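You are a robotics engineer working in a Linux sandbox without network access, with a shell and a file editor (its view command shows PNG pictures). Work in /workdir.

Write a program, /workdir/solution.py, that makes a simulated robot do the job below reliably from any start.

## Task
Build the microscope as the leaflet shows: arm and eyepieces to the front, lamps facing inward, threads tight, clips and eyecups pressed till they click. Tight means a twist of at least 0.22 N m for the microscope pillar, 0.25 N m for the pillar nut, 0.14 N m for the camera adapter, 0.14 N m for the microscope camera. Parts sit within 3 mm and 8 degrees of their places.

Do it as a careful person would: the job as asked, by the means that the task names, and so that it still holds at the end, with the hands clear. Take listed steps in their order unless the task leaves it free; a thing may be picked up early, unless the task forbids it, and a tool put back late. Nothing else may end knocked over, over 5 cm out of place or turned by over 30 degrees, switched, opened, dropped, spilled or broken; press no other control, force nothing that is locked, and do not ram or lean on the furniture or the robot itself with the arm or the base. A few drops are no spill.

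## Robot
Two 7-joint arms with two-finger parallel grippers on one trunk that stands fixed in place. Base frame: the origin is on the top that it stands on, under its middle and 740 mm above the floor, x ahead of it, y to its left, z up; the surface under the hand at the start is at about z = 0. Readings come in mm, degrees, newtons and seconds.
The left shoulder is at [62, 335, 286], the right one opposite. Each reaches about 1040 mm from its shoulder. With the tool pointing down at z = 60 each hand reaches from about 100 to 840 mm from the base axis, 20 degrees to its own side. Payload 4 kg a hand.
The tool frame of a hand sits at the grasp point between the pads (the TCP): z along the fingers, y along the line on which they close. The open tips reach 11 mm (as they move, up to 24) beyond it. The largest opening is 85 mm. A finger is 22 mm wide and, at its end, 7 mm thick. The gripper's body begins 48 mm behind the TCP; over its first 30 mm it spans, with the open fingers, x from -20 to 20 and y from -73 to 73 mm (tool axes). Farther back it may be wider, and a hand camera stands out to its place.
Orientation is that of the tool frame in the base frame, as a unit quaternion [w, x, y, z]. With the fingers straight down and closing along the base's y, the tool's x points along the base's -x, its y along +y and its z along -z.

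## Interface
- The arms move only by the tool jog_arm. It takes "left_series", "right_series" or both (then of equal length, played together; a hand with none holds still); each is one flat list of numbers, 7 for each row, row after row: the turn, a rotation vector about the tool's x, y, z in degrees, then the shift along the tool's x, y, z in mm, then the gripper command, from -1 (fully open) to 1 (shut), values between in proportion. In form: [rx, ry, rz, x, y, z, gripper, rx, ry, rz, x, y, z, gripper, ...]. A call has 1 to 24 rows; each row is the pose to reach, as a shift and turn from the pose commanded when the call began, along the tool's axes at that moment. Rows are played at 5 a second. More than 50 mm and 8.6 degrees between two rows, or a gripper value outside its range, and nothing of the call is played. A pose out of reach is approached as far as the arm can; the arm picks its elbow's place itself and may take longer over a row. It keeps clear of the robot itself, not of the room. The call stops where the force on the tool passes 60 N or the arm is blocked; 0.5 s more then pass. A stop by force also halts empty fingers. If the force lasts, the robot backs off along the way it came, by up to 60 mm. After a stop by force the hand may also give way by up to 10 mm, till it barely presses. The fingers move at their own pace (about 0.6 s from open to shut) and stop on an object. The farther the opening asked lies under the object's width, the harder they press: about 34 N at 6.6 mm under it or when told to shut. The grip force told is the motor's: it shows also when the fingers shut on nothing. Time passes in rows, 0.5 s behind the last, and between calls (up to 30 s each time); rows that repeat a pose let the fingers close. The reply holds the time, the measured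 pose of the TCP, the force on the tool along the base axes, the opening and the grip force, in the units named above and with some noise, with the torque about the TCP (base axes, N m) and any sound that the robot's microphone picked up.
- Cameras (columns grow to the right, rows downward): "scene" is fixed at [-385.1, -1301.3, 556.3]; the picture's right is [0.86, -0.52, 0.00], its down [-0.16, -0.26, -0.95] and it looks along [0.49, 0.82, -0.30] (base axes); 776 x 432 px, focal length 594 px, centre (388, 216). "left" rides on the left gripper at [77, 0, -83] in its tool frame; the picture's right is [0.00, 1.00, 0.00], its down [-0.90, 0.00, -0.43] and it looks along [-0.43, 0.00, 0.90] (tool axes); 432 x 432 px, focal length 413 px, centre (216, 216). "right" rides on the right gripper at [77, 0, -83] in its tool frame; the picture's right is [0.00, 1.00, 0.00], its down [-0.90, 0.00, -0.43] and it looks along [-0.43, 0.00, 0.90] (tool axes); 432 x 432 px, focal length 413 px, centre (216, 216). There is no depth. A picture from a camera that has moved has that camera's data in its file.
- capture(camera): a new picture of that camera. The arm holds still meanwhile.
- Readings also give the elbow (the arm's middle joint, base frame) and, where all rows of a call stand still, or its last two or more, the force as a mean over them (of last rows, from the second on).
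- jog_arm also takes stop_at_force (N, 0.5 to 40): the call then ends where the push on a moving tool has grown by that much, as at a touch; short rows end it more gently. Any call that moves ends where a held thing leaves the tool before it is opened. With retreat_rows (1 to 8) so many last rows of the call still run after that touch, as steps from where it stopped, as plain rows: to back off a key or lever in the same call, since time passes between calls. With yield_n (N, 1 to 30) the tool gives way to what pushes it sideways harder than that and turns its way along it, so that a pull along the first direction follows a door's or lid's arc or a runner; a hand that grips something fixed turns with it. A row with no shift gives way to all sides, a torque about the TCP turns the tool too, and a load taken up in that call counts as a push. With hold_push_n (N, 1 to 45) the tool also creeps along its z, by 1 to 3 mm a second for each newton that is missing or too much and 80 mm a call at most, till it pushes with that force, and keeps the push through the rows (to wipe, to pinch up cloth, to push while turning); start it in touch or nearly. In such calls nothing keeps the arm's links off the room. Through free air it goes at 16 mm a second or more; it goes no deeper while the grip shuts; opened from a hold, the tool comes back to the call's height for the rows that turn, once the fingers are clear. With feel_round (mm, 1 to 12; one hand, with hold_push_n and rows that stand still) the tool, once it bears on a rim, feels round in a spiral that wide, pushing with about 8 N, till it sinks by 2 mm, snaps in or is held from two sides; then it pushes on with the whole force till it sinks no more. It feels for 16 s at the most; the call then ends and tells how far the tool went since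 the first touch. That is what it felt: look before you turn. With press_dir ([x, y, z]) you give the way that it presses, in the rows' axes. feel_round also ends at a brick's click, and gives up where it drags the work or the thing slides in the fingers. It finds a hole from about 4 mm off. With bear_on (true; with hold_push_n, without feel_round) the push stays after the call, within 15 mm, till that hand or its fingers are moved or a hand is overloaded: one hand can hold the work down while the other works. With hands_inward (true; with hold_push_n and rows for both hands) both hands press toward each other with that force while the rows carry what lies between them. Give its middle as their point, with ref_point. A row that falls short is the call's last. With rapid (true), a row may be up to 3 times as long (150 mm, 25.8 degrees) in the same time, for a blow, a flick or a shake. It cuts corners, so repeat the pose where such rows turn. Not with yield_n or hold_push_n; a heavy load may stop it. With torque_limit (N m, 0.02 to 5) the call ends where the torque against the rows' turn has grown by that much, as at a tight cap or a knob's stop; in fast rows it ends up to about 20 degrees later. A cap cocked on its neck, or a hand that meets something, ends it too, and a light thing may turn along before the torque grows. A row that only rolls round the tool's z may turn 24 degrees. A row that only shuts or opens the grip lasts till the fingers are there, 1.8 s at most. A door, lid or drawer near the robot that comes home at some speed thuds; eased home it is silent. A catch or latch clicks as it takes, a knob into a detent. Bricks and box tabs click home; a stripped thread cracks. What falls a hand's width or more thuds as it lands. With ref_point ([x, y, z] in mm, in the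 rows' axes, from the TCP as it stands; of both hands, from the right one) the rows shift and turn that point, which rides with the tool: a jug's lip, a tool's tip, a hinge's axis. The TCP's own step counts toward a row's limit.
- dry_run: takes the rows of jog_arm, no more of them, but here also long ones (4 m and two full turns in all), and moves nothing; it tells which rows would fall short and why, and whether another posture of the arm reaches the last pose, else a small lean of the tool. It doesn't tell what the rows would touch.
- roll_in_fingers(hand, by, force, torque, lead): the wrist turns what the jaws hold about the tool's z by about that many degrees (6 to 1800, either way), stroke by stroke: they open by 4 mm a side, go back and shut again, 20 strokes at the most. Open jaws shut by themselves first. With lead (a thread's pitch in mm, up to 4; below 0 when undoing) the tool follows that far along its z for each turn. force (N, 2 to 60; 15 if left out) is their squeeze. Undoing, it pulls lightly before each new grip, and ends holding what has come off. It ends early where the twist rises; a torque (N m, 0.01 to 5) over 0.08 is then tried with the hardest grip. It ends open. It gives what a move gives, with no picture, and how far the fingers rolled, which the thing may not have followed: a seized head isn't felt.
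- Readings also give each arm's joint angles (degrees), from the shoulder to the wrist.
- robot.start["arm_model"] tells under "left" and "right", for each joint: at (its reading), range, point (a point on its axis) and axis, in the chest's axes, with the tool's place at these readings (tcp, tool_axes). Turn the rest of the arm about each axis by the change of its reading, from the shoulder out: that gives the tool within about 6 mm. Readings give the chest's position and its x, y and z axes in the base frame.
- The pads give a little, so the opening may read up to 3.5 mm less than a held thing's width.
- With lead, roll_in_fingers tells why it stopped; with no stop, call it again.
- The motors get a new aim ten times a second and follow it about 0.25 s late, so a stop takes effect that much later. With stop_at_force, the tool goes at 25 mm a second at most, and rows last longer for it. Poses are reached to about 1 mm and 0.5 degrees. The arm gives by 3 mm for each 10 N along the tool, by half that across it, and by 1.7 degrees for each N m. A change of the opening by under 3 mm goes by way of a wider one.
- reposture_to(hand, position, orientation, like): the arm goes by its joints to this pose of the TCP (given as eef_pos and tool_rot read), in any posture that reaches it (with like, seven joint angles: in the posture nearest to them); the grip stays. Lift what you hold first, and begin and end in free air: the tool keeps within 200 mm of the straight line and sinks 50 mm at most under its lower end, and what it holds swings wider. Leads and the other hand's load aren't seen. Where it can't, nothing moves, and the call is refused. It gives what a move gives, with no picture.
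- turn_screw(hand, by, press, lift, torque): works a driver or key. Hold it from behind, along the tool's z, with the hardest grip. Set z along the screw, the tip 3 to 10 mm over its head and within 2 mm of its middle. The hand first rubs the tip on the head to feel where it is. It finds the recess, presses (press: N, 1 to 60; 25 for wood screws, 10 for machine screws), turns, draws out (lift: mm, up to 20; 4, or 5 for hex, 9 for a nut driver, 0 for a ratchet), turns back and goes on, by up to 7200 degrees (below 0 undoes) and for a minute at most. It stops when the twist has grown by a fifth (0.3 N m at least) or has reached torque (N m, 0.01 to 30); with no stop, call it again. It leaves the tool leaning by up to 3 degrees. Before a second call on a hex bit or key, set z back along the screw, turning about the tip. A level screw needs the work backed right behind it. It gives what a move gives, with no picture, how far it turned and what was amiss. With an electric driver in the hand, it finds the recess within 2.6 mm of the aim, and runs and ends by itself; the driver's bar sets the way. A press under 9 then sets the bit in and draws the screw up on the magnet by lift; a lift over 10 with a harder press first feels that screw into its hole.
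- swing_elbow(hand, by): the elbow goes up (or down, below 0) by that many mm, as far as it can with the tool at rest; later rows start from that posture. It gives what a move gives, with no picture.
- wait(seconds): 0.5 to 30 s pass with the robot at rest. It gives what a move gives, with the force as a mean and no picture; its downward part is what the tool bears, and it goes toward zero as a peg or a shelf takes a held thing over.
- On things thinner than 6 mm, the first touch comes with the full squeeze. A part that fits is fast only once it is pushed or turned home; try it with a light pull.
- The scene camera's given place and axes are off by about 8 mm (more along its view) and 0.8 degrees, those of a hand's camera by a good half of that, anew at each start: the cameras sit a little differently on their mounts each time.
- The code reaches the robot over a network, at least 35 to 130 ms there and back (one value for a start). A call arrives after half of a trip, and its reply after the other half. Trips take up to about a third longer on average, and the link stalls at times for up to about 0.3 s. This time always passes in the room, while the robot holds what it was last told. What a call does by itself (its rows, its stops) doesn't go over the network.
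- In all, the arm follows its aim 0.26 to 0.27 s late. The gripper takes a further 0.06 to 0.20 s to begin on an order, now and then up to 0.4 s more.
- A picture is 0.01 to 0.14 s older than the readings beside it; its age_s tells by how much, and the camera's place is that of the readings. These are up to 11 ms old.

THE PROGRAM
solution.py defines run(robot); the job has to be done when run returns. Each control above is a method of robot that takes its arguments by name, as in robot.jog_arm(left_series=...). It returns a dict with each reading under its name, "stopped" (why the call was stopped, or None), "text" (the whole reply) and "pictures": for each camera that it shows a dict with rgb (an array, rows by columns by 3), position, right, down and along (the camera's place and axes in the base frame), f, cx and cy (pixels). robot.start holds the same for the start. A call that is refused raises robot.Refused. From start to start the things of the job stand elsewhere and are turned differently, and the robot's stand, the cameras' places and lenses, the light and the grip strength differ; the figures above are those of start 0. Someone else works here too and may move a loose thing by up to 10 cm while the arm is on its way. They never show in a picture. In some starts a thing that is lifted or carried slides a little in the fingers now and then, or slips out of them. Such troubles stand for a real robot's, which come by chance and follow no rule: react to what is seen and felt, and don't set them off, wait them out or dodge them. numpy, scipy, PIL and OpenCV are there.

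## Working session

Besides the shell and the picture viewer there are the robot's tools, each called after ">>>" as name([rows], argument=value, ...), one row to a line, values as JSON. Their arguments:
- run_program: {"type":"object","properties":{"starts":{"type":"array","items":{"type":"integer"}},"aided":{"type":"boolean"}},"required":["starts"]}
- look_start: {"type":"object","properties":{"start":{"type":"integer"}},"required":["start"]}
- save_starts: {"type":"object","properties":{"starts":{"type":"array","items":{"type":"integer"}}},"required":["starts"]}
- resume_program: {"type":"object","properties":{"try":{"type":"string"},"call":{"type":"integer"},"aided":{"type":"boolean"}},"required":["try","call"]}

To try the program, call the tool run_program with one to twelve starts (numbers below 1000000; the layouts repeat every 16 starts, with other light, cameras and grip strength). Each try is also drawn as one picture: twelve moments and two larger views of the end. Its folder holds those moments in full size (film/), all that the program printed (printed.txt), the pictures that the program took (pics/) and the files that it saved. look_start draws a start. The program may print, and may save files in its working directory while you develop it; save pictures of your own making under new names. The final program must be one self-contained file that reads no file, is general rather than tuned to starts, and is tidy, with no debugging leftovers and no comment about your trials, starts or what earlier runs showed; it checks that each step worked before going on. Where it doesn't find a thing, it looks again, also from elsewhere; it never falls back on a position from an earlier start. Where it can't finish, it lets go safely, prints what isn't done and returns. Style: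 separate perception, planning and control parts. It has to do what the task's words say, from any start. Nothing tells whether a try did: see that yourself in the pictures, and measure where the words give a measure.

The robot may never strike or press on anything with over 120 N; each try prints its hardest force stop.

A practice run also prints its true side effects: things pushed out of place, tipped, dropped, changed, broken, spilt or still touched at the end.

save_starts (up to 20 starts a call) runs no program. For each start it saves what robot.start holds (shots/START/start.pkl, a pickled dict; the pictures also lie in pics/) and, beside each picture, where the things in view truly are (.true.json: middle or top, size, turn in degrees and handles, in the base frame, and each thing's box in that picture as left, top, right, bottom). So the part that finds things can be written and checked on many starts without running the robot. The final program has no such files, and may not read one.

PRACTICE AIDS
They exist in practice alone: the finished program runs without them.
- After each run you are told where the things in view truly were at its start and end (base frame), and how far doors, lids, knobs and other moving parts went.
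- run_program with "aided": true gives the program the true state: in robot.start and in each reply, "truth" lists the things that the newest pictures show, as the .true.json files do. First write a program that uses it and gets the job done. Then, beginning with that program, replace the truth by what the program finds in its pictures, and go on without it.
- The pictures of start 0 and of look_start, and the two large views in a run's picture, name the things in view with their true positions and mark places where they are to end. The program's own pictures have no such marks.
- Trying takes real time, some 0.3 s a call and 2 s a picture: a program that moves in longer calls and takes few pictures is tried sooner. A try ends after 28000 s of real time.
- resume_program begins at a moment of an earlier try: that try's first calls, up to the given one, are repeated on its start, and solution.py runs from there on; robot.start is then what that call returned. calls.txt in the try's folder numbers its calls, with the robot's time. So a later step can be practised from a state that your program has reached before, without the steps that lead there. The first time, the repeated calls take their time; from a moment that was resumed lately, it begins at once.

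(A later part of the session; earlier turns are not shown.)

```bash
cd /workdir && cat src/00_head.py src/20_models.py; cat tmp/xh.py
```

```text
"""Builds the stereo microscope of the leaflet with a two-armed robot.

The file has five parts: geometry, the models of the parts and of the hand,
perception, planning and control.  The job that ties them together comes last.
Lengths are in mm and angles in degrees; a pose is a 4 x 4 matrix.
"""
import copy
import itertools
import re
from collections import Counter
from dataclasses import dataclass
from functools import cached_property, lru_cache, partial

import cv2
import numpy as np
from scipy.spatial import ConvexHull, cKDTree
from scipy.spatial.transform import Rotation



# ======================================================================
# Models of the parts and of the hand
# ======================================================================

DARK, WHITE, CHROME, BLUE, RED, BRASS, GREY, WOOD = range(8)
TINTS = np.array([[45, 45, 48], [205, 203, 200], [160, 160, 160], [25, 70, 170],
                  [185, 25, 22], [170, 130, 30], [80, 82, 90], [150, 108, 68]], float)


def tube_mesh(inner, outer, height, material):
    return Mesh([lathe([(inner, 0, material), (outer, 0), (outer, height), (inner, height), (inner, 0)])])


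def lamp_sockets():
    profile = [(None, 20, DARK), (0, 20), (0, 42), (4.9, 42), (4.9, 22), (None, 22)]
    return [slab(23, 23, 1.5, profile, shift(-20, 72 * side)) for side in (-1, 1)]


def base_mesh():
    solids = [slab(210, 180, 16, [(None, 0, WHITE), (2.6, 0), (0, 2.6), (0, 15), (1.5, 18.5), (5, 20), (None, 20)]),
              lathe([(4.7, 20, CHROME), (4.7, 33.8), (4, 34.5), (0, 34.5)], shift(75), 20),
              lathe([(34.7, 20, WHITE), (34.7, 22.6), (29.5, 22.6, GREY), (29.5, 20.5), (0, 20.5)], shift(-20), 48)]
    boss = [(7, 20, CHROME), (7, 27.7), (2.9, 27.7), (2.9, 20), (0, 20)]
    return Mesh([*solids, *lamp_sockets(), *(lathe(boss, shift(26, 22 * side), 20) for side in (-1, 1))])


def clip_mesh():
    return Mesh([lathe([(0, 0, CHROME), (2.4, 0), (2.4, 7.3), (6, 7.3), (6, 18), (5, 19), (0, 19)], sides=20),
                 block((-42, -4), (-3.8, 3.8), (8.5, 9.3), CHROME)])


def lamp_mesh():
    neck = [(0, 0, 44.5), (0, 0, 65.7), (5, 0, 77), (16.5, 0, 79)]
    shade = [(0, 0, DARK), (9, 0), (9, 15), (5, 21), (0, 21)]
    return Mesh([block((-6, 6), (-6, 6), (0, 22), DARK), block((-8, 8), (-8, 8), (22, 44.5), DARK, 1.2),
                 *(rod(a, b, 3.9, CHROME) for a, b in zip(neck, neck[1:])),
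                 lathe(shade, shift(30, 0, 65.4) @ turn('y', -43), 24)])


def arm_mesh():
    knob = [(0, 26.3, DARK), (17, 26.3), (17, 43.8), (14, 46.8), (0, 46.8)]
    return Mesh([block((-28, 28), (-25, 25), (0, 60), WHITE, 6),
                 lathe([(11.5, 60.05, WHITE), (11.49, 60.1, GREY), (0, 60.1)]),
                 lathe([(0, -0.1, GREY), (11.49, -0.1, WHITE), (11.5, -0.05)]),
                 block((-40, -28), (-15, 15), (15.5, 55.5), DARK),
                 block((-66, -28), (-19.6, 19.6), (0, 15.3), WHITE),
                 lathe([(26.5, 0, WHITE), (35, 0), (35, 15.4), (26.5, 15.4), (26.5, 0)], shift(-95), 48),
                 *(lathe(knob, shift(-11, 0, 35.5) @ turn('x', angle)) for angle in (-90, 90))])


def tube_mouth(side):
    """The mouth of one of the head's two eyepiece tubes."""
    return shift(-49, 31 * side, 69.7) @ turn('y', -45)


def head_mesh():
    tube = [(15.5, -50, WHITE), (15.5, -24, DARK), (15.5, 0), (12.1, 0), (12.1, -24), (0, -24)]
    return Mesh([lathe([(0, 0, DARK), (20, 0), (20, 11)]),
                 block((-28, 28), (-47, 47), (11, 51), WHITE, 6, 4),
                 lathe([(16, 51, DARK), (16, 65), (10.8, 65), (10.8, 51.5, GREY), (0, 51.5)], shift(9)),
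                 *(lathe(tube, tube_mouth(side)) for side in (-1, 1))])


MESHES = {
    'base': base_mesh(),
    'disc': Mesh([lathe([(0, 0, DARK), (29, 0), (29, 8), (0, 8)], sides=48)]),
    'clip': clip_mesh(),
    'lamp': lamp_mesh(),
    'pillar': Mesh([lathe([(0, 0, CHROME), (20.3, 0), (20.3, 12), (18, 16), (11, 16), (11, 199), (5, 199),
                           (5, 210.3), (4.3, 211), (0, 211)])]),
    'sleeve': tube_mesh(11.5, 17, 104, GREY),
    'arm': arm_mesh(),
    'collar': tube_mesh(12, 19, 20, BLUE),
    'nut': Mesh([lathe([(0, 12, DARK), (5, 12), (5, 0), (19.7, 0), (19.7, 15.6), (15.3, 20, GREY), (0, 20)])]),
    'zoom': Mesh([lathe([(0, 0, DARK), (22.7, 0), (22.7, 18.5, WHITE), (26, 18.5), (26, 48), (29, 48), (29, 56, DARK),
                         (29.5, 56), (29.5, 76), (29, 76, WHITE), (29, 100), (21, 100), (21, 90), (0, 90)], sides=48)]),
    'head': head_mesh(),
    'relay': Mesh([lathe([(0, 0, BRASS), (10, 0), (10, 26), (7.3, 26, GREY), (0, 26)])]),
    'adapter': Mesh([lathe([(0, 9, DARK), (16.5, 9), (16.5, 0, CHROME), (20, 0), (20, 19), (17, 23), (17, 38),
                            (11.7, 38, DARK), (11.7, 44), (9, 44), (9, 41), (0, 41)])]),
    'camera': Mesh([lathe([(12.3, 8, DARK), (12.3, 0), (16.7, 0), (16.7, 8)]),
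                    slab(48, 48, 5, [(None, 8, RED), (0, 8), (0, 44.2), (0.8, 45), (4, 45, GREY), (None, 45)])]),
    'eyepiece': Mesh([lathe([(0, 0, CHROME), (11.2, 0), (11.2, 24.5, DARK), (15, 24.5), (15, 46.6), (12.7, 46.6),
                             (12.7, 52), (9.2, 52, GREY), (0, 52)])]),
    'eyecup': Mesh([lathe([(13, 0, DARK), (16.8, 0), (16.8, 9), (18.5, 17), (17.4, 17), (10.2, 7), (10.2, 5.6),
                           (13, 5.6), (13, 0)])]),
}

# The base's rounded rim shows no sharp edges, so its exact place is taken from its sockets.
LANDMARKS = MESHES | {'base': Mesh(lamp_sockets())}

# Things that stay where they are.  A rack's frame lies under the first thing that it holds.
SOCKETS, POSTS = (0, 70), ((20, -68), (20, -110))
SOCKET_SOLID = (26, 26, 1, [(0, 3, WOOD), (0, 24), (6.3, 24), (6.3, 3), (None, 3)])
SOCKET = Mesh([slab(*SOCKET_SOLID)])
LAMP_RACK = Mesh([block((-20, 64), (-22.5, 92.5), (0, 3), WOOD, 3), *(slab(*SOCKET_SOLID, shift(y=y)) for y in SOCKETS)])
DISC_RACK = Mesh([block((-32, 32), (-123, 33), (0, 3), WOOD, 3), lathe([(20, 3, WOOD), (20, 12), (0, 12)]),
                  *(lathe([(7.5, 3, WOOD), (7.5, 13.6), (2.8, 13.6), (2.8, 6), (0, 6)], shift(*post), 16) for post in POSTS)])
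PEDESTAL = Mesh([lathe([(47, 0, WHITE), (47, 290), (35, 330), (0, 340)], sides=20)])
MAST = Mesh([lathe([(38, 0, GREY), (38, 90), (0, 90)], sides=16), rod((0, 0, 60), (-260, 0, 620), 24, GREY)])


def fingertip_reach(width):
    """How far the fingertips stand out beyond the TCP."""
    return np.interp(width, [0, 15, 42, 65, 85], [23.9, 24.3, 22.3, 17.9, 10.9])


def finger_boxes(width):
    """The bounds (x, y, z) of the links of both fingers in the tool frame."""
    tip, inner = fingertip_reach(width), width / 2
    links = [(11, inner, inner + 7, tip - 38, tip), (7.5, inner + 7, inner + 14, tip - 45, tip - 7),
             (14, inner, inner + 32, tip - 58, tip - 38), (20, inner / 2, 50 + 0.28 * width, -50, tip - 50)]
    return [((-half, half), sorted((side * near, side * far)), (back, front))
            for half, near, far, back, front in links for side in (-1, 1)]


def hand_boxes(width):
    """The fingers, the gripper's body and the cameras on it."""
    spread = 62 + 0.14 * width
    return np.array(finger_boxes(width) + [
        ((-20, 20), (-spread, spread), (-95, -46)), ((-57, 97), (-23, 23), (-140, -76)),
        ((-38, 38), (-42, 42), (-140, -88)), ((-45, 90), (-46, 46), (-190, -140))])


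@dataclass(frozen=True)
class Grip:
    """Where the fingers take a part: across a width, between a floor and a top, in the part's axes or in
    axes turned from them.  Beyond the shoulder's radius their corners may dip under the floor.
    Where the part lies on its side, there is some room under the middle of the grip."""
    width: float
    floor: float
    top: float
    azimuths: tuple = tuple(range(0, 360, 15))
    centre: float = 0.0
    shoulder: float = 22.0
    turned: tuple = ('x', 0)
    room: float = 0.0


SQUARE, LENGTHWISE, CROSSWISE = (0, 90, 180, 270), (90, 270), (0, 180)
FLIPPED = ('x', 180)

# The first grip is the one to fit a part with; the others serve where it has fallen over or is hemmed in.
GRIPS = {
    'disc': (Grip(58, 3.4, 8), Grip(58, 1.4, 8), Grip(58, -6.6, 0, turned=FLIPPED)),
    'clip': (Grip(12, 10.3, 18, shoulder=4.2), Grip(12, -17.5, -7.3, CROSSWISE, shoulder=6, turned=FLIPPED),
             Grip(12, -4, 6, CROSSWISE, 13, turned=('y', -90))),
    'lamp': (Grip(16, 24.5, 44.5, SQUARE, shoulder=12), Grip(16, 33, 44.5, SQUARE, shoulder=12),
             Grip(11.5, -21, 0, SQUARE, shoulder=9, turned=FLIPPED, room=2),
             Grip(29.4, 50, 64, LENGTHWISE, -42, turned=('y', 47), room=-6.7)),
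    'pillar': (Grip(22, 165, 199), Grip(22, 80, 199), Grip(22, 50, 199, room=3)),
    'sleeve': (Grip(34, 72, 104), Grip(34, 45, 104), Grip(34, 25, 104)),
    'arm': (Grip(68, 37, 55, LENGTHWISE, -6), Grip(50, 30, 60, CROSSWISE, 16), Grip(68, 18, 55, LENGTHWISE, -6),
            Grip(50, -30, 0, CROSSWISE, 16, turned=FLIPPED), Grip(39.2, -15, 0, CROSSWISE, -44, turned=FLIPPED),
            Grip(60, -12, 28, LENGTHWISE, -30, turned=('y', 90))),
    'collar': (Grip(38, 3, 20),),
    'nut': (Grip(39.5, 3, 15.6), Grip(39.5, -15.6, 0, turned=FLIPPED)),
    'zoom': (Grip(58, 77, 100), Grip(58, 52, 100), Grip(52, 25, 47, shoulder=30), Grip(52, -47, -18.5, turned=FLIPPED)),
    'head': (Grip(32, 52.7, 65, centre=9), Grip(56, 18, 47, LENGTHWISE), Grip(56, -44, -15, LENGTHWISE, turned=FLIPPED),
             Grip(40, -10, 0, turned=FLIPPED), Grip(65, -16, 7, LENGTHWISE, 32.5, turned=('y', -90)),
             Grip(65, -2, 20, LENGTHWISE, -32.5, turned=('y', 90))),
    'relay': (Grip(20, 15.5, 26), Grip(20, 3, 26), Grip(20, -23, 0, turned=FLIPPED)),
    'adapter': (Grip(34, 24.5, 38), Grip(40, 2, 19), Grip(40, -19, 0, turned=FLIPPED)),
    'camera': (Grip(48, 20, 44, SQUARE), Grip(48, 10, 44, SQUARE), Grip(48, -40, -8, SQUARE, turned=FLIPPED)),
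    'eyepiece': (Grip(30, 27, 46.6), Grip(22.4, -23, 0, turned=FLIPPED)),
    'eyecup': (Grip(35, 2.5, 17), Grip(35, -14.5, 0, turned=FLIPPED)),
}
PILLAR_FOOT = Grip(40.6, 2, 12)

# The sides on which a part lies steadily enough to be put down for a while.
BOTTOM, BACK, FLANKS = (0, 0, -1), (1, 0, 0), ((0, 1, 0), (0, -1, 0))
STEADY_SIDES = {kind: (BOTTOM, BACK) for kind in MESHES} | {
    'lamp': FLANKS, 'clip': (BOTTOM, *FLANKS), 'head': (BOTTOM, BACK, *FLANKS), 'arm': (BOTTOM, BACK, *FLANKS)}

WEIGHTS = {kind: 0.5 for kind in MESHES} | {'pillar': 4.1, 'arm': 3.7, 'zoom': 3.7, 'head': 3.4, 'camera': 1.2}

# The turn about its own axis after which a part looks the same; 0 for round parts.
SYMMETRY = {kind: 0 for kind in MESHES} | {'base': 360, 'clip': 360, 'lamp': 360, 'arm': 360, 'head': 360, 'camera': 90}


@dataclass(frozen=True)
class Thread:
    """A part rests this high on the start of its thread.  It needs a twist (N m), and is given the wanted
    one if the fingers can.  They push it (N) while it runs, and at the last."""
    start: float
    pitch: float
    needed: float
    wanted: float
    push: float = 4.0
    last_push: float = 0.0


@dataclass(frozen=True)
class Step:
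    """A step of the leaflet: a part goes in by a depth, to its seat on a part built before.
    It has a lead if the first stretch of that way is a loose fit."""
    name: str
    kind: str
    onto: str
    seat: np.ndarray
    depth: float
    lead: float = 0.0
    click: bool = False
    thread: Thread = None

    @property
    def mouth(self):
        """The height over its seat at which the part enters the close fit."""
        return self.depth - self.lead

    @property
    def rest(self):
        """The height over its seat at which the part first bears."""
        return self.thread.start if self.thread else 0.0


STEPS = [
    Step('stage disc', 'disc', 'base', shift(-20, 0, 20.5), 2.2),
    *(Step(f'{name} clip', 'clip', 'base', shift(26, 22 * side, 20.4), 7.3, click=True)
      for name, side in (('first', 1), ('second', -1))),
    *(Step(f'{name} lamp', 'lamp', 'base', shift(-20, 72 * side, 20) @ turn('z', -90 * side), 22)
      for name, side in (('first', 1), ('second', -1))),
    Step('pillar', 'pillar', 'base', shift(75, 0, 20), 14.5, thread=Thread(6.4, 1.5, 0.22, 0.34)),
    Step('riser sleeve', 'sleeve', 'pillar', shift(z=16), 195, lead=12),
    Step('focus arm', 'arm', 'pillar', shift(z=120), 91, lead=12),
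    Step('collar', 'collar', 'pillar', shift(z=180), 31, lead=12),
    Step('pillar nut', 'nut', 'pillar', shift(z=200), 11, thread=Thread(9, 1.5, 0.25, 0.36)),
    Step('zoom body', 'zoom', 'focus arm', shift(-95, 0, 15.4 - 48), 48, lead=18.5),
    Step('viewing head', 'head', 'zoom body', shift(z=89), 11),
    Step('relay lens', 'relay', 'viewing head', shift(9, 0, 51.5), 13.5),
    Step('camera adapter', 'adapter', 'viewing head', shift(9, 0, 57), 8, thread=Thread(3, 1.0, 0.14, 0.19, 9, 14)),
    Step('camera', 'camera', 'camera adapter', shift(z=38), 6, thread=Thread(2, 1.0, 0.14, 0.19, 9, 14)),
    *(Step(f'{name} eyepiece', 'eyepiece', 'viewing head', tube_mouth(side) @ shift(z=-24.5), 24.5)
      for name, side in (('first', 1), ('second', -1))),
    *(Step(f'{name} eyecup', 'eyecup', f'{name} eyepiece', shift(z=46.6), 5.4, click=True)
      for name in ('first', 'second')),
]
STEP_OF = {step.name: step for step in STEPS}
def setup(robot):
    robot=Watched(robot); job=Job(robot); resume(job,list(job.tasks())); Watched.me.n=0
    return robot,job
def arm_yaw(job,hand,guess=[0.]):
    d=job.desk; v=hand.look(); arm=d.built['focus arm']
    others=[b for b in d.built.values() if b is not arm]+[Body(MESHES['nut'],d.built['pillar'].pose@shift(z=200))]
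    fs=[fit_pose(Body(arm.mesh,arm.pose@turn('z',guess[0]+y)),[v],[1.5,1.5,1,.5,.5,1.5],others,arm.pose) for y in (0,-2.5)]
    f=max(fs,key=lambda f:f.support); t=to_twist(inverse(arm.pose)@f.pose); guess[0]=t[5]
    return 'arm %.2f (%.1f,%.1f s%.2f)'%(t[5],t[0],t[1],f.support)
def tq(hand,n=3):
    out=[hand.read('torque')[2]]
    for _ in range(n): hand.rest(); out.append(hand.read('torque')[2])
    return np.array(out)
```

```bash
cd /workdir && ls runs | tail -12; ls runs/032_start58; grep -v '^ *[0-9]* *[0-9]*   \(lower\|force\)' runs/032_start58/log.txt | sed -n '/===== fit the pillar real/,$p' | cut -c1-220 | head -150
```

```text
030_start41
030_start42
030_start44
030_start45
030_start46
030_start47
031_start32
032_start51
032_start55
032_start58
032_start60
033_start58
calls.txt
film
film.png
keep
log.txt
pics
printed.txt
solution.py
state
 534    776 ===== fit the pillar real 846 cpu 197
 536    776 plan pillar right grip 0 tilt 0 az 270 len 34.00 cost 1.83
 539    781 seen pillar [-0.2  -0.91  0.    0.    0.   -0.  ] 0.57 k0539_42
 550    796 grip 21.70 29.8 [-0.31  0.32  0.09] [-0.53  0.44 -0.52 -0.32 -0.16 -0.  ]
 552    797 in hand [ 1.29  0.98 -0.32  0.27 -0.23 -0.  ] 0.52 k0552_43
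 556    804 hold 0.76 21.70 k0556_44
 559    806 hold 0.71 21.70 k0559_45
 559    806 locate base [-0.2  -0.24 -0.    0.   -0.   -0.01] 0.84 437 k0559_46
 582    835   stroke 104 False 5.70 [-3.3 -1.1  0.6] [ 0.01 -0.02  0.04] [-0.81 -0.26] 
 598    858   stroke 272 False 4.82 [-3.6 -2.5  2.8] [-0.11  0.11 -0.01] [-0.49  0.56] 
 614    881   stroke 450 False 5.02 [-0.2  0.3  2.7] [0.02 0.01 0.01] [-0.1   0.37] 
 630    905   stroke 633 False 3.42 [-1.8  2.7  2.4] [-0.02  0.    0.05] [0.11 0.39] 
 644    927   stroke 812 False 2.72 [-1.1 -0.5  4.1] [-0.01  0.02  0.04] [0.2  0.13] 
 660    950   stroke 992 False 1.72 [-0.2  0.8  3.1] [ 0.03 -0.03  0.03] [0.19 0.08] 
 676    973   stroke 1171 False 1.32 [-1.9  0.3  3.2] [0.02 0.03 0.07] [0.39 0.38] 
 692    996   stroke 1352 False 1.12 [-0.5 -0.1  2.5] [0.03 0.03 0.04] [-0.02 -0.12] 
 708   1015   stroke 1369 False 1.02 [-0.8  1.   2. ] [ 0.   -0.01  0.02] [ 0.03 -0.29] 
 710   1021   stroke 1419 True 0.82 [-0.8  0.6  0.9] [-0.03  0.02 -0.15] [-0.05 -0.1 ] 
 726   1038   tighten 0.17 0.13 [ 0.07 -0.22  0.29] 16.91 [ -0.16  -0.07 188.71] 
 731   1044   tighten 0.17 0.21 [-0.04 -0.33  0.15] 15.40 [ -0.16  -0.07 188.71] 
 736   1049   tighten 0.19 0.22 [ 0.02 -0.49  0.01] 13.78 [ -0.16  -0.07 188.71] 
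 741   1055   tighten 0.22 0.21 [ 0.18 -0.23  0.21] 12.17 [ -0.16  -0.07 188.71] 
 746   1060   tighten 0.19 0.23 [-0.5  -0.18 -0.14] 11.02 [ -0.16  -0.07 188.71] 
 751   1066   tighten 0.24 0.28 [-0.25 -0.16  0.46] 9.64 [ -0.16  -0.07 188.71] 
 756   1071   tighten 0.27 0.27 [-0.24 -0.22  0.17] 8.49 [ -0.16  -0.07 188.71] 
 761   1076   tighten 0.27 0.27 [-0.3 -0.4  0.3] 7.57 [ -0.16  -0.07 188.71] 
 766   1082   tighten 0.27 0.31 [-0.36 -0.59  0.  ] 6.65 [ -0.16  -0.07 188.71] 
 771   1087   tighten 0.27 0.29 [ 0.01 -0.53  0.13] 5.62 [ -0.16  -0.07 188.71] 
 776   1092   tighten 0.32 0.32 [-0.58 -0.36  0.18] 4.70 [ -0.06  -0.07 188.71] 
 781   1098   tighten 0.32 0.32 [ 0.1  -0.37  0.32] 3.67 [ -0.06  -0.07 188.71] 
 786   1103   tighten 0.32 0.35 [-0.25 -0.42  0.34] 2.52 [  0.04  -0.07 188.71] 
 791   1108   tighten 0.32 0.37 [-0.12 -0.33  0.16] 1.60 [  0.04  -0.07 188.71] 
 796   1114   tighten 0.32 0.33 [ 0.1  -0.34  0.32] 0.34 [  0.14  -0.07 188.71] 
 804   1123 after [-0.14  0.24 -0.69  0.03  0.1   0.  ] 0.65 352 k0804_47
 804   1123 ===== tighten the pillar real 1181 cpu 201
 804   1123 ===== fit the riser sleeve real 1181 cpu 201
 806   1123 plan sleeve right grip 0 tilt 45 az 75 len 31.11 cost 3.23
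 810   1133 seen sleeve [-0.53 -0.92  0.   -0.    0.   -0.  ] 0.74 k0810_48
 818   1145 grip 32.90 30.1 [-0.19 -0.19  0.6 ] [ 0.35  0.09  0.02  0.04 -0.05  0.03]
 820   1146 in hand [-0.09 -0.39 -0.09  0.   -0.01  0.01] 0.79 k0820_49
 824   1152 hold 0.96 32.90 k0824_50
 828   1155 hold 0.85 32.90 k0828_51
 828   1155 locate base [ 0.  0.  0. -0.  0.  0.] 0.00 0 k0828_52
 863   1202 after [-0.08 -1.57 -0.61  0.19 -0.05 -0.  ] 0.83 456 k0863_53
 863   1202 ===== fit the focus arm real 1266 cpu 207
 865   1202 plan arm right grip 0 tilt 15 az 270 len 16.16 cost 2.07
 869   1212 seen arm [-0.17 -0.02  0.    0.   -0.    0.21] 0.57 k0869_54
 880   1226 grip 68.10 29.7 [-0.42  0.03  0.88] [ 0.55  0.56 -0.12  0.06  0.14 -0.12]
 882   1227 in hand [ 0.77  0.13 -0.15  0.2  -0.27  0.08] 0.42 k0882_55
 886   1234 hold 0.94 68.10 k0886_56
 889   1236 hold 0.91 68.10 k0889_57
 889   1236 locate base [ 0.13 -0.23 -0.   -0.    0.   -0.01] 0.89 94 k0889_58
 916   1270 after [ 0.12  1.29 -1.47 -0.01 -0.56  0.34] 0.60 1469 k0916_59
 916   1270 ===== straighten the focus arm real 1327 cpu 212
 922   1278 locate focus arm [ 0.19 -0.18 -0.    0.   -0.    0.07] 0.54 2131 k0922_60
 922   1278 skew focus arm 0.07
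 922   1278 ===== fit the collar real 1334 cpu 213
 924   1278 plan collar right grip 0 tilt 0 az 45 len 17.00 cost 1.40
 928   1287 seen collar [-0.21 -0.2   0.   -0.    0.   -0.  ] 0.42 k0928_61
 943   1303 grip 37.50 29.7 [ 0.2  -0.19  0.3 ] [-0.21  0.22 -0.   -0.26  0.02  0.33]
 945   1304 in hand [-0.39 -0.93 -0.95 -0.53  0.21  0.01] 0.56 k0945_62
 949   1312 hold 0.87 37.50 k0949_63
 952   1314 hold 0.91 37.50 k0952_64
 952   1314 locate base [ 0.09 -0.31 -0.    0.   -0.    0.01] 0.80 39 k0952_65
 982   1348 after [-0.1   0.17 -1.03 -0.03  0.04  0.  ] 0.82 334 k0982_66
 982   1348 ===== fit the pillar nut real 1396 cpu 217
 984   1348 plan nut right grip 0 tilt 0 az 0 len 12.60 cost 1.40
 988   1355 seen nut [-1.08 -0.28  0.   -0.   -0.    0.  ] 0.51 k0988_67
1003   1371 grip 39.50 29.6 [-0.25 -0.13  0.06] [ 0.38  0.43 -0.41  0.11 -0.11 -0.11]
1005   1372 in hand [-0.14  0.21 -0.33 -0.   -0.37 -0.01] 0.26 k1005_68
1010   1380 hold 0.92 39.50 k1010_69
1013   1382 hold 0.91 39.50 k1013_70
1013   1382 locate base [ 0.09 -0.31 -0.    0.   -0.    0.01] 0.80 41 k1013_71
1037   1410   stroke 105 False 8.50 [-1.3  0.   5.1] [0.   0.06 0.03] [-0.03 -0.01] 
1051   1431   stroke 270 False 7.91 [-1.6  0.9  3.3] [0.02 0.05 0.03] [ 0.02 -0.43] 
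1067   1454   stroke 451 False 7.12 [-0.9  0.4  4.5] [0.02 0.1  0.  ] [-0.05 -0.69] 
1083   1478   stroke 631 False 6.82 [ 1.4 -0.4  5.1] [-0.08 -0.16  0.04] [-0.04  0.16] 
1099   1502   stroke 812 False 5.72 [-0.1  0.7  2.6] [-0.02  0.    0.04] [-0.01  0.28] 
1112   1522   stroke 991 False 4.61 [ 0.  -0.2  3.8] [0.   0.06 0.01] [ 0.02 -0.25] 
1128   1545   stroke 1169 False 3.71 [-0.2 -0.1  4. ] [-0.03  0.03  0.02] [ 0.25 -0.32] 
1144   1569   stroke 1352 False 2.82 [-0.6 -3.   3.3] [-0.01  0.02  0.05] [ 0.15 -0.54] 
1160   1592   stroke 1532 False 2.71 [-0.7 -0.2  3.3] [0.   0.03 0.07] [ 0.3  -0.35] 
1176   1616   stroke 1709 False 2.82 [0.  3.4 3.9] [-0.01  0.03  0.03] [ 0.03 -0.37] 
1192   1639   stroke 1890 False 0.52 [ 1.2 -0.4  3.2] [0.   0.07 0.01] [-0.31 -0.86] 
1208   1663   stroke 2073 False 0.62 [-0.2  0.3  3.3] [0.04 0.02 0.04] [-0.16 -0.7 ] 
1224   1682   stroke 2090 False 0.62 [-1.9 -1.   4.2] [-0.02  0.01  0.03] [ 0.19 -0.05] 
1227   1691   stroke 2173 True 0.32 [ 0.  -0.2  1.1] [ 0.03 -0.02 -0.14] [ 0.18 -0.33] 
1245   1710   tighten 0.08 0.17 [-0.36 -0.15  0.27] -14.59 [ 0.17 -0.32 25.3 ] 
1250   1716   tighten 0.13 0.19 [-0.11 -0.08 -0.1 ] -17.14 [ 0.17 -0.32 25.3 ] 
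1255   1722   tighten 0.12 0.15 [ 0.03 -0.38 -0.08] -19.45 [ 0.17 -0.32 25.3 ] 
1260   1728   tighten 0.15 0.24 [ 0.08 -0.04 -3.23] -21.68 [ 0.17 -0.32 25.3 ] 
1265   1733   tighten 0.14 0.27 [0.11 0.21 0.42] -23.65 [ 0.17 -0.32 25.3 ] 
1270   1739   tighten 0.20 0.34 [-0.1   0.06 -0.09] -26.02 [ 0.17 -0.32 25.3 ] 
1275   1745   tighten 0.21 0.35 [ 0.8   0.72 -0.03] -27.54 [ 0.17 -0.42 25.3 ] 
1280   1750   tighten 0.22 0.34 [ 0.15 -0.1  -0.1 ] -28.96 [ 0.17 -0.32 25.3 ] 
1285   1756   tighten 0.23 0.36 [ 0.92  0.26 -0.39] -30.38 [ 0.17 -0.42 25.3 ] 
1290   1761   tighten 0.26 0.37 [0.08 0.01 0.13] -31.69 [ 0.17 -0.42 25.3 ] 
1295   1767   tighten 0.24 0.38 [-0.32 -0.14  0.05] -32.77 [ 0.17 -0.32 25.4 ] 
1300   1772   tighten 0.24 0.37 [-0.08 -0.41 -0.06] -33.94 [ 0.17 -0.32 25.4 ] 
1305   1778   tighten 0.26 0.37 [-0.38 -0.16  0.22] -35.17 [ 0.17 -0.32 25.4 ] 
1310   1783   tighten 0.26 0.36 [-0.29 -0.51  0.06] -36.11 [ 0.17 -0.42 25.4 ] 
1328   1802   tighten 0.26 0.41 [-0.21 -0.36  0.11] -38.79 [ 0.27  0.18 25.6 ] 
1333   1808   tighten 0.25 0.38 [-0.11 -0.32  0.06] -39.52 [ 0.17  0.18 25.6 ] 
1338   1813   tighten 0.26 0.39 [-0.16 -0.22  0.13] -40.60 [ 0.17  0.18 25.6 ] 
1343   1819   tighten 0.25 0.40 [-0.16  0.01  0.13] -41.58 [ 0.17  0.08 25.6 ] 
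1348   1824   tighten 0.32 0.41 [-0.2  -0.39  0.48] -42.92 [ 0.17  0.08 25.6 ] 
1353   1829   tighten 0.31 0.45 [-1.11 -0.51  0.05] -43.69 [ 0.37  0.08 25.6 ] 
1358   1835   tighten 0.32 0.43 [-0.23 -0.13  0.31] -44.52 [ 0.27  0.08 25.6 ] 
1363   1840   tighten 0.31 0.45 [ 1.43 -1.74  0.03] -45.80 [ 0.27  0.08 25.6 ] 
1369   1846   tighten 0.32 0.48 [-0.66 -0.82  0.01] -46.52 [ 0.27 -0.02 25.6 ] 
1377   1855 after [-0.31  0.03  0.68 -0.01  0.    0.  ] 0.45 510 k1377_72
1377   1855 ===== fit the zoom body real 1932 cpu 221
1379   1855 plan zoom right grip 0 tilt 15 az 225 len 21.16 cost 1.90
1382   1864 seen zoom [ 0.13 -0.08  0.    0.   -0.   -0.  ] 0.50 k1382_73
1392   1877 grip 57.80 29.8 [ 0.02  0.76 -0.09] [-0.23  0.29  0.09 -0.34 -0.07  0.09]
1394   1878 in hand [ 1.11 -0.42 -0.74 -0.11 -0.39 -0.03] 0.64 k1394_74
1398   1887 hold 0.92 57.80 k1398_75
1402   1890 hold 0.92 57.80 k1402_76
1402   1890 locate focus arm [ 0.83 -1.79 -0.    0.   -0.   -8.73] 0.15 1563 k1402_77
1413   1903 hold 0.92 57.80 k1413_78
1416   1905 hold 0.91 57.80 k1416_79
1416   1905 locate focus arm [ 1.33 -2.07 -0.    0.    0.   -8.9 ] 0.17 1550 k1416_80
1424   1915 hold 0.93 57.80 k1424_81
1428   1918 hold 0.92 57.80 k1428_82
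1428   1918 locate focus arm [ 1.2  -2.11 -0.    0.    0.   -8.78] 0.17 1566 k1428_83
1433   1925 hold 0.13 57.80 k1433_84
1433   1925 slid [-0.94 -0.03 -3.79  0.47  0.04 -0.1 ] 0.64 0.63 k1433_85
1433   1925 PRINT The zoom has slid in the fingers by 4 mm and 0 degrees.
1437   1930 hold 0.98 57.80 k1437_86
1437   1930 locate focus arm [ 1.02 -1.65 -0.    0.    0.   -8.36] 0.16 1586 k1437_87
1445   1940 PRINT Trying to fit the zoom body: the zoom does not find its opening.
1468   1973 find base [ 0.23  0.86  0.   -0.   -0.   -0.09] 0.48
1468   1973 locate base [ 0.48  0.2   0.    0.    0.   -0.1 ] 0.65 220 k1468_88
1474   1990 locate base [ 0.35  1.25 -0.   -0.    0.   -0.01] 0.27 136 k1474_89
1485   2008 parts; missing [] racks 2 cpu 245 head 371,-575,0 L0 q0.69 | eyepiece 183,-692,0 L0 q0.71 | adapter 254,-760,0 L0 q0.66 | eyepiece 220,-552,0 L0 q0.65 | camera 400,-758,0 L0 q0.60 | relay 258,-628,0 L0 q0.62 
1487   2008 plan zoom right grip 0 tilt 15 az 285 len 21.16 cost 1.90
1490   2017 seen zoom [-0.06  0.24  0.    0.    0.    0.  ] 0.62 k1490_90
1501   2030 grip 57.50 29.8 [ 0.3  -0.13  0.12] [ 0.45  0.34 -0.19  0.27 -0.29 -0.21]
1503   2032 in hand [-0.05  0.44 -0.61  0.06  0.33 -0.03] 0.66 k1503_91
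1508   2040 hold 0.95 57.50 k1508_92
1511   2042 hold 0.95 57.50 k1511_93
1511   2042 locate focus arm [ 1.12 -0.62 -0.   -0.    0.   -1.51] 0.12 2403 k1511_94
1520   2053 hold 0.94 57.50 k1520_95
1523   2055 hold 0.94 57.50 k1523_96
1523   2055 locate focus arm [ 1.32 -0.03 -0.    0.   -0.   -0.84] 0.12 2403 k1523_97
1535   2068 hold 0.94 57.50 k1535_98
1538   2070 hold 0.11 57.50 k1538_99
1538   2070 slid [ 0.52  0.27 -2.48  0.28 -0.19 -0.12] 0.66 0.65 k1538_100
1538   2070 PRINT The zoom has slid in the fingers by 2 mm and 0 degrees.
1538   2070 locate focus arm [ 1.47  0.22  0.   -0.    0.   -0.85] 0.11 2405 k1538_101
```

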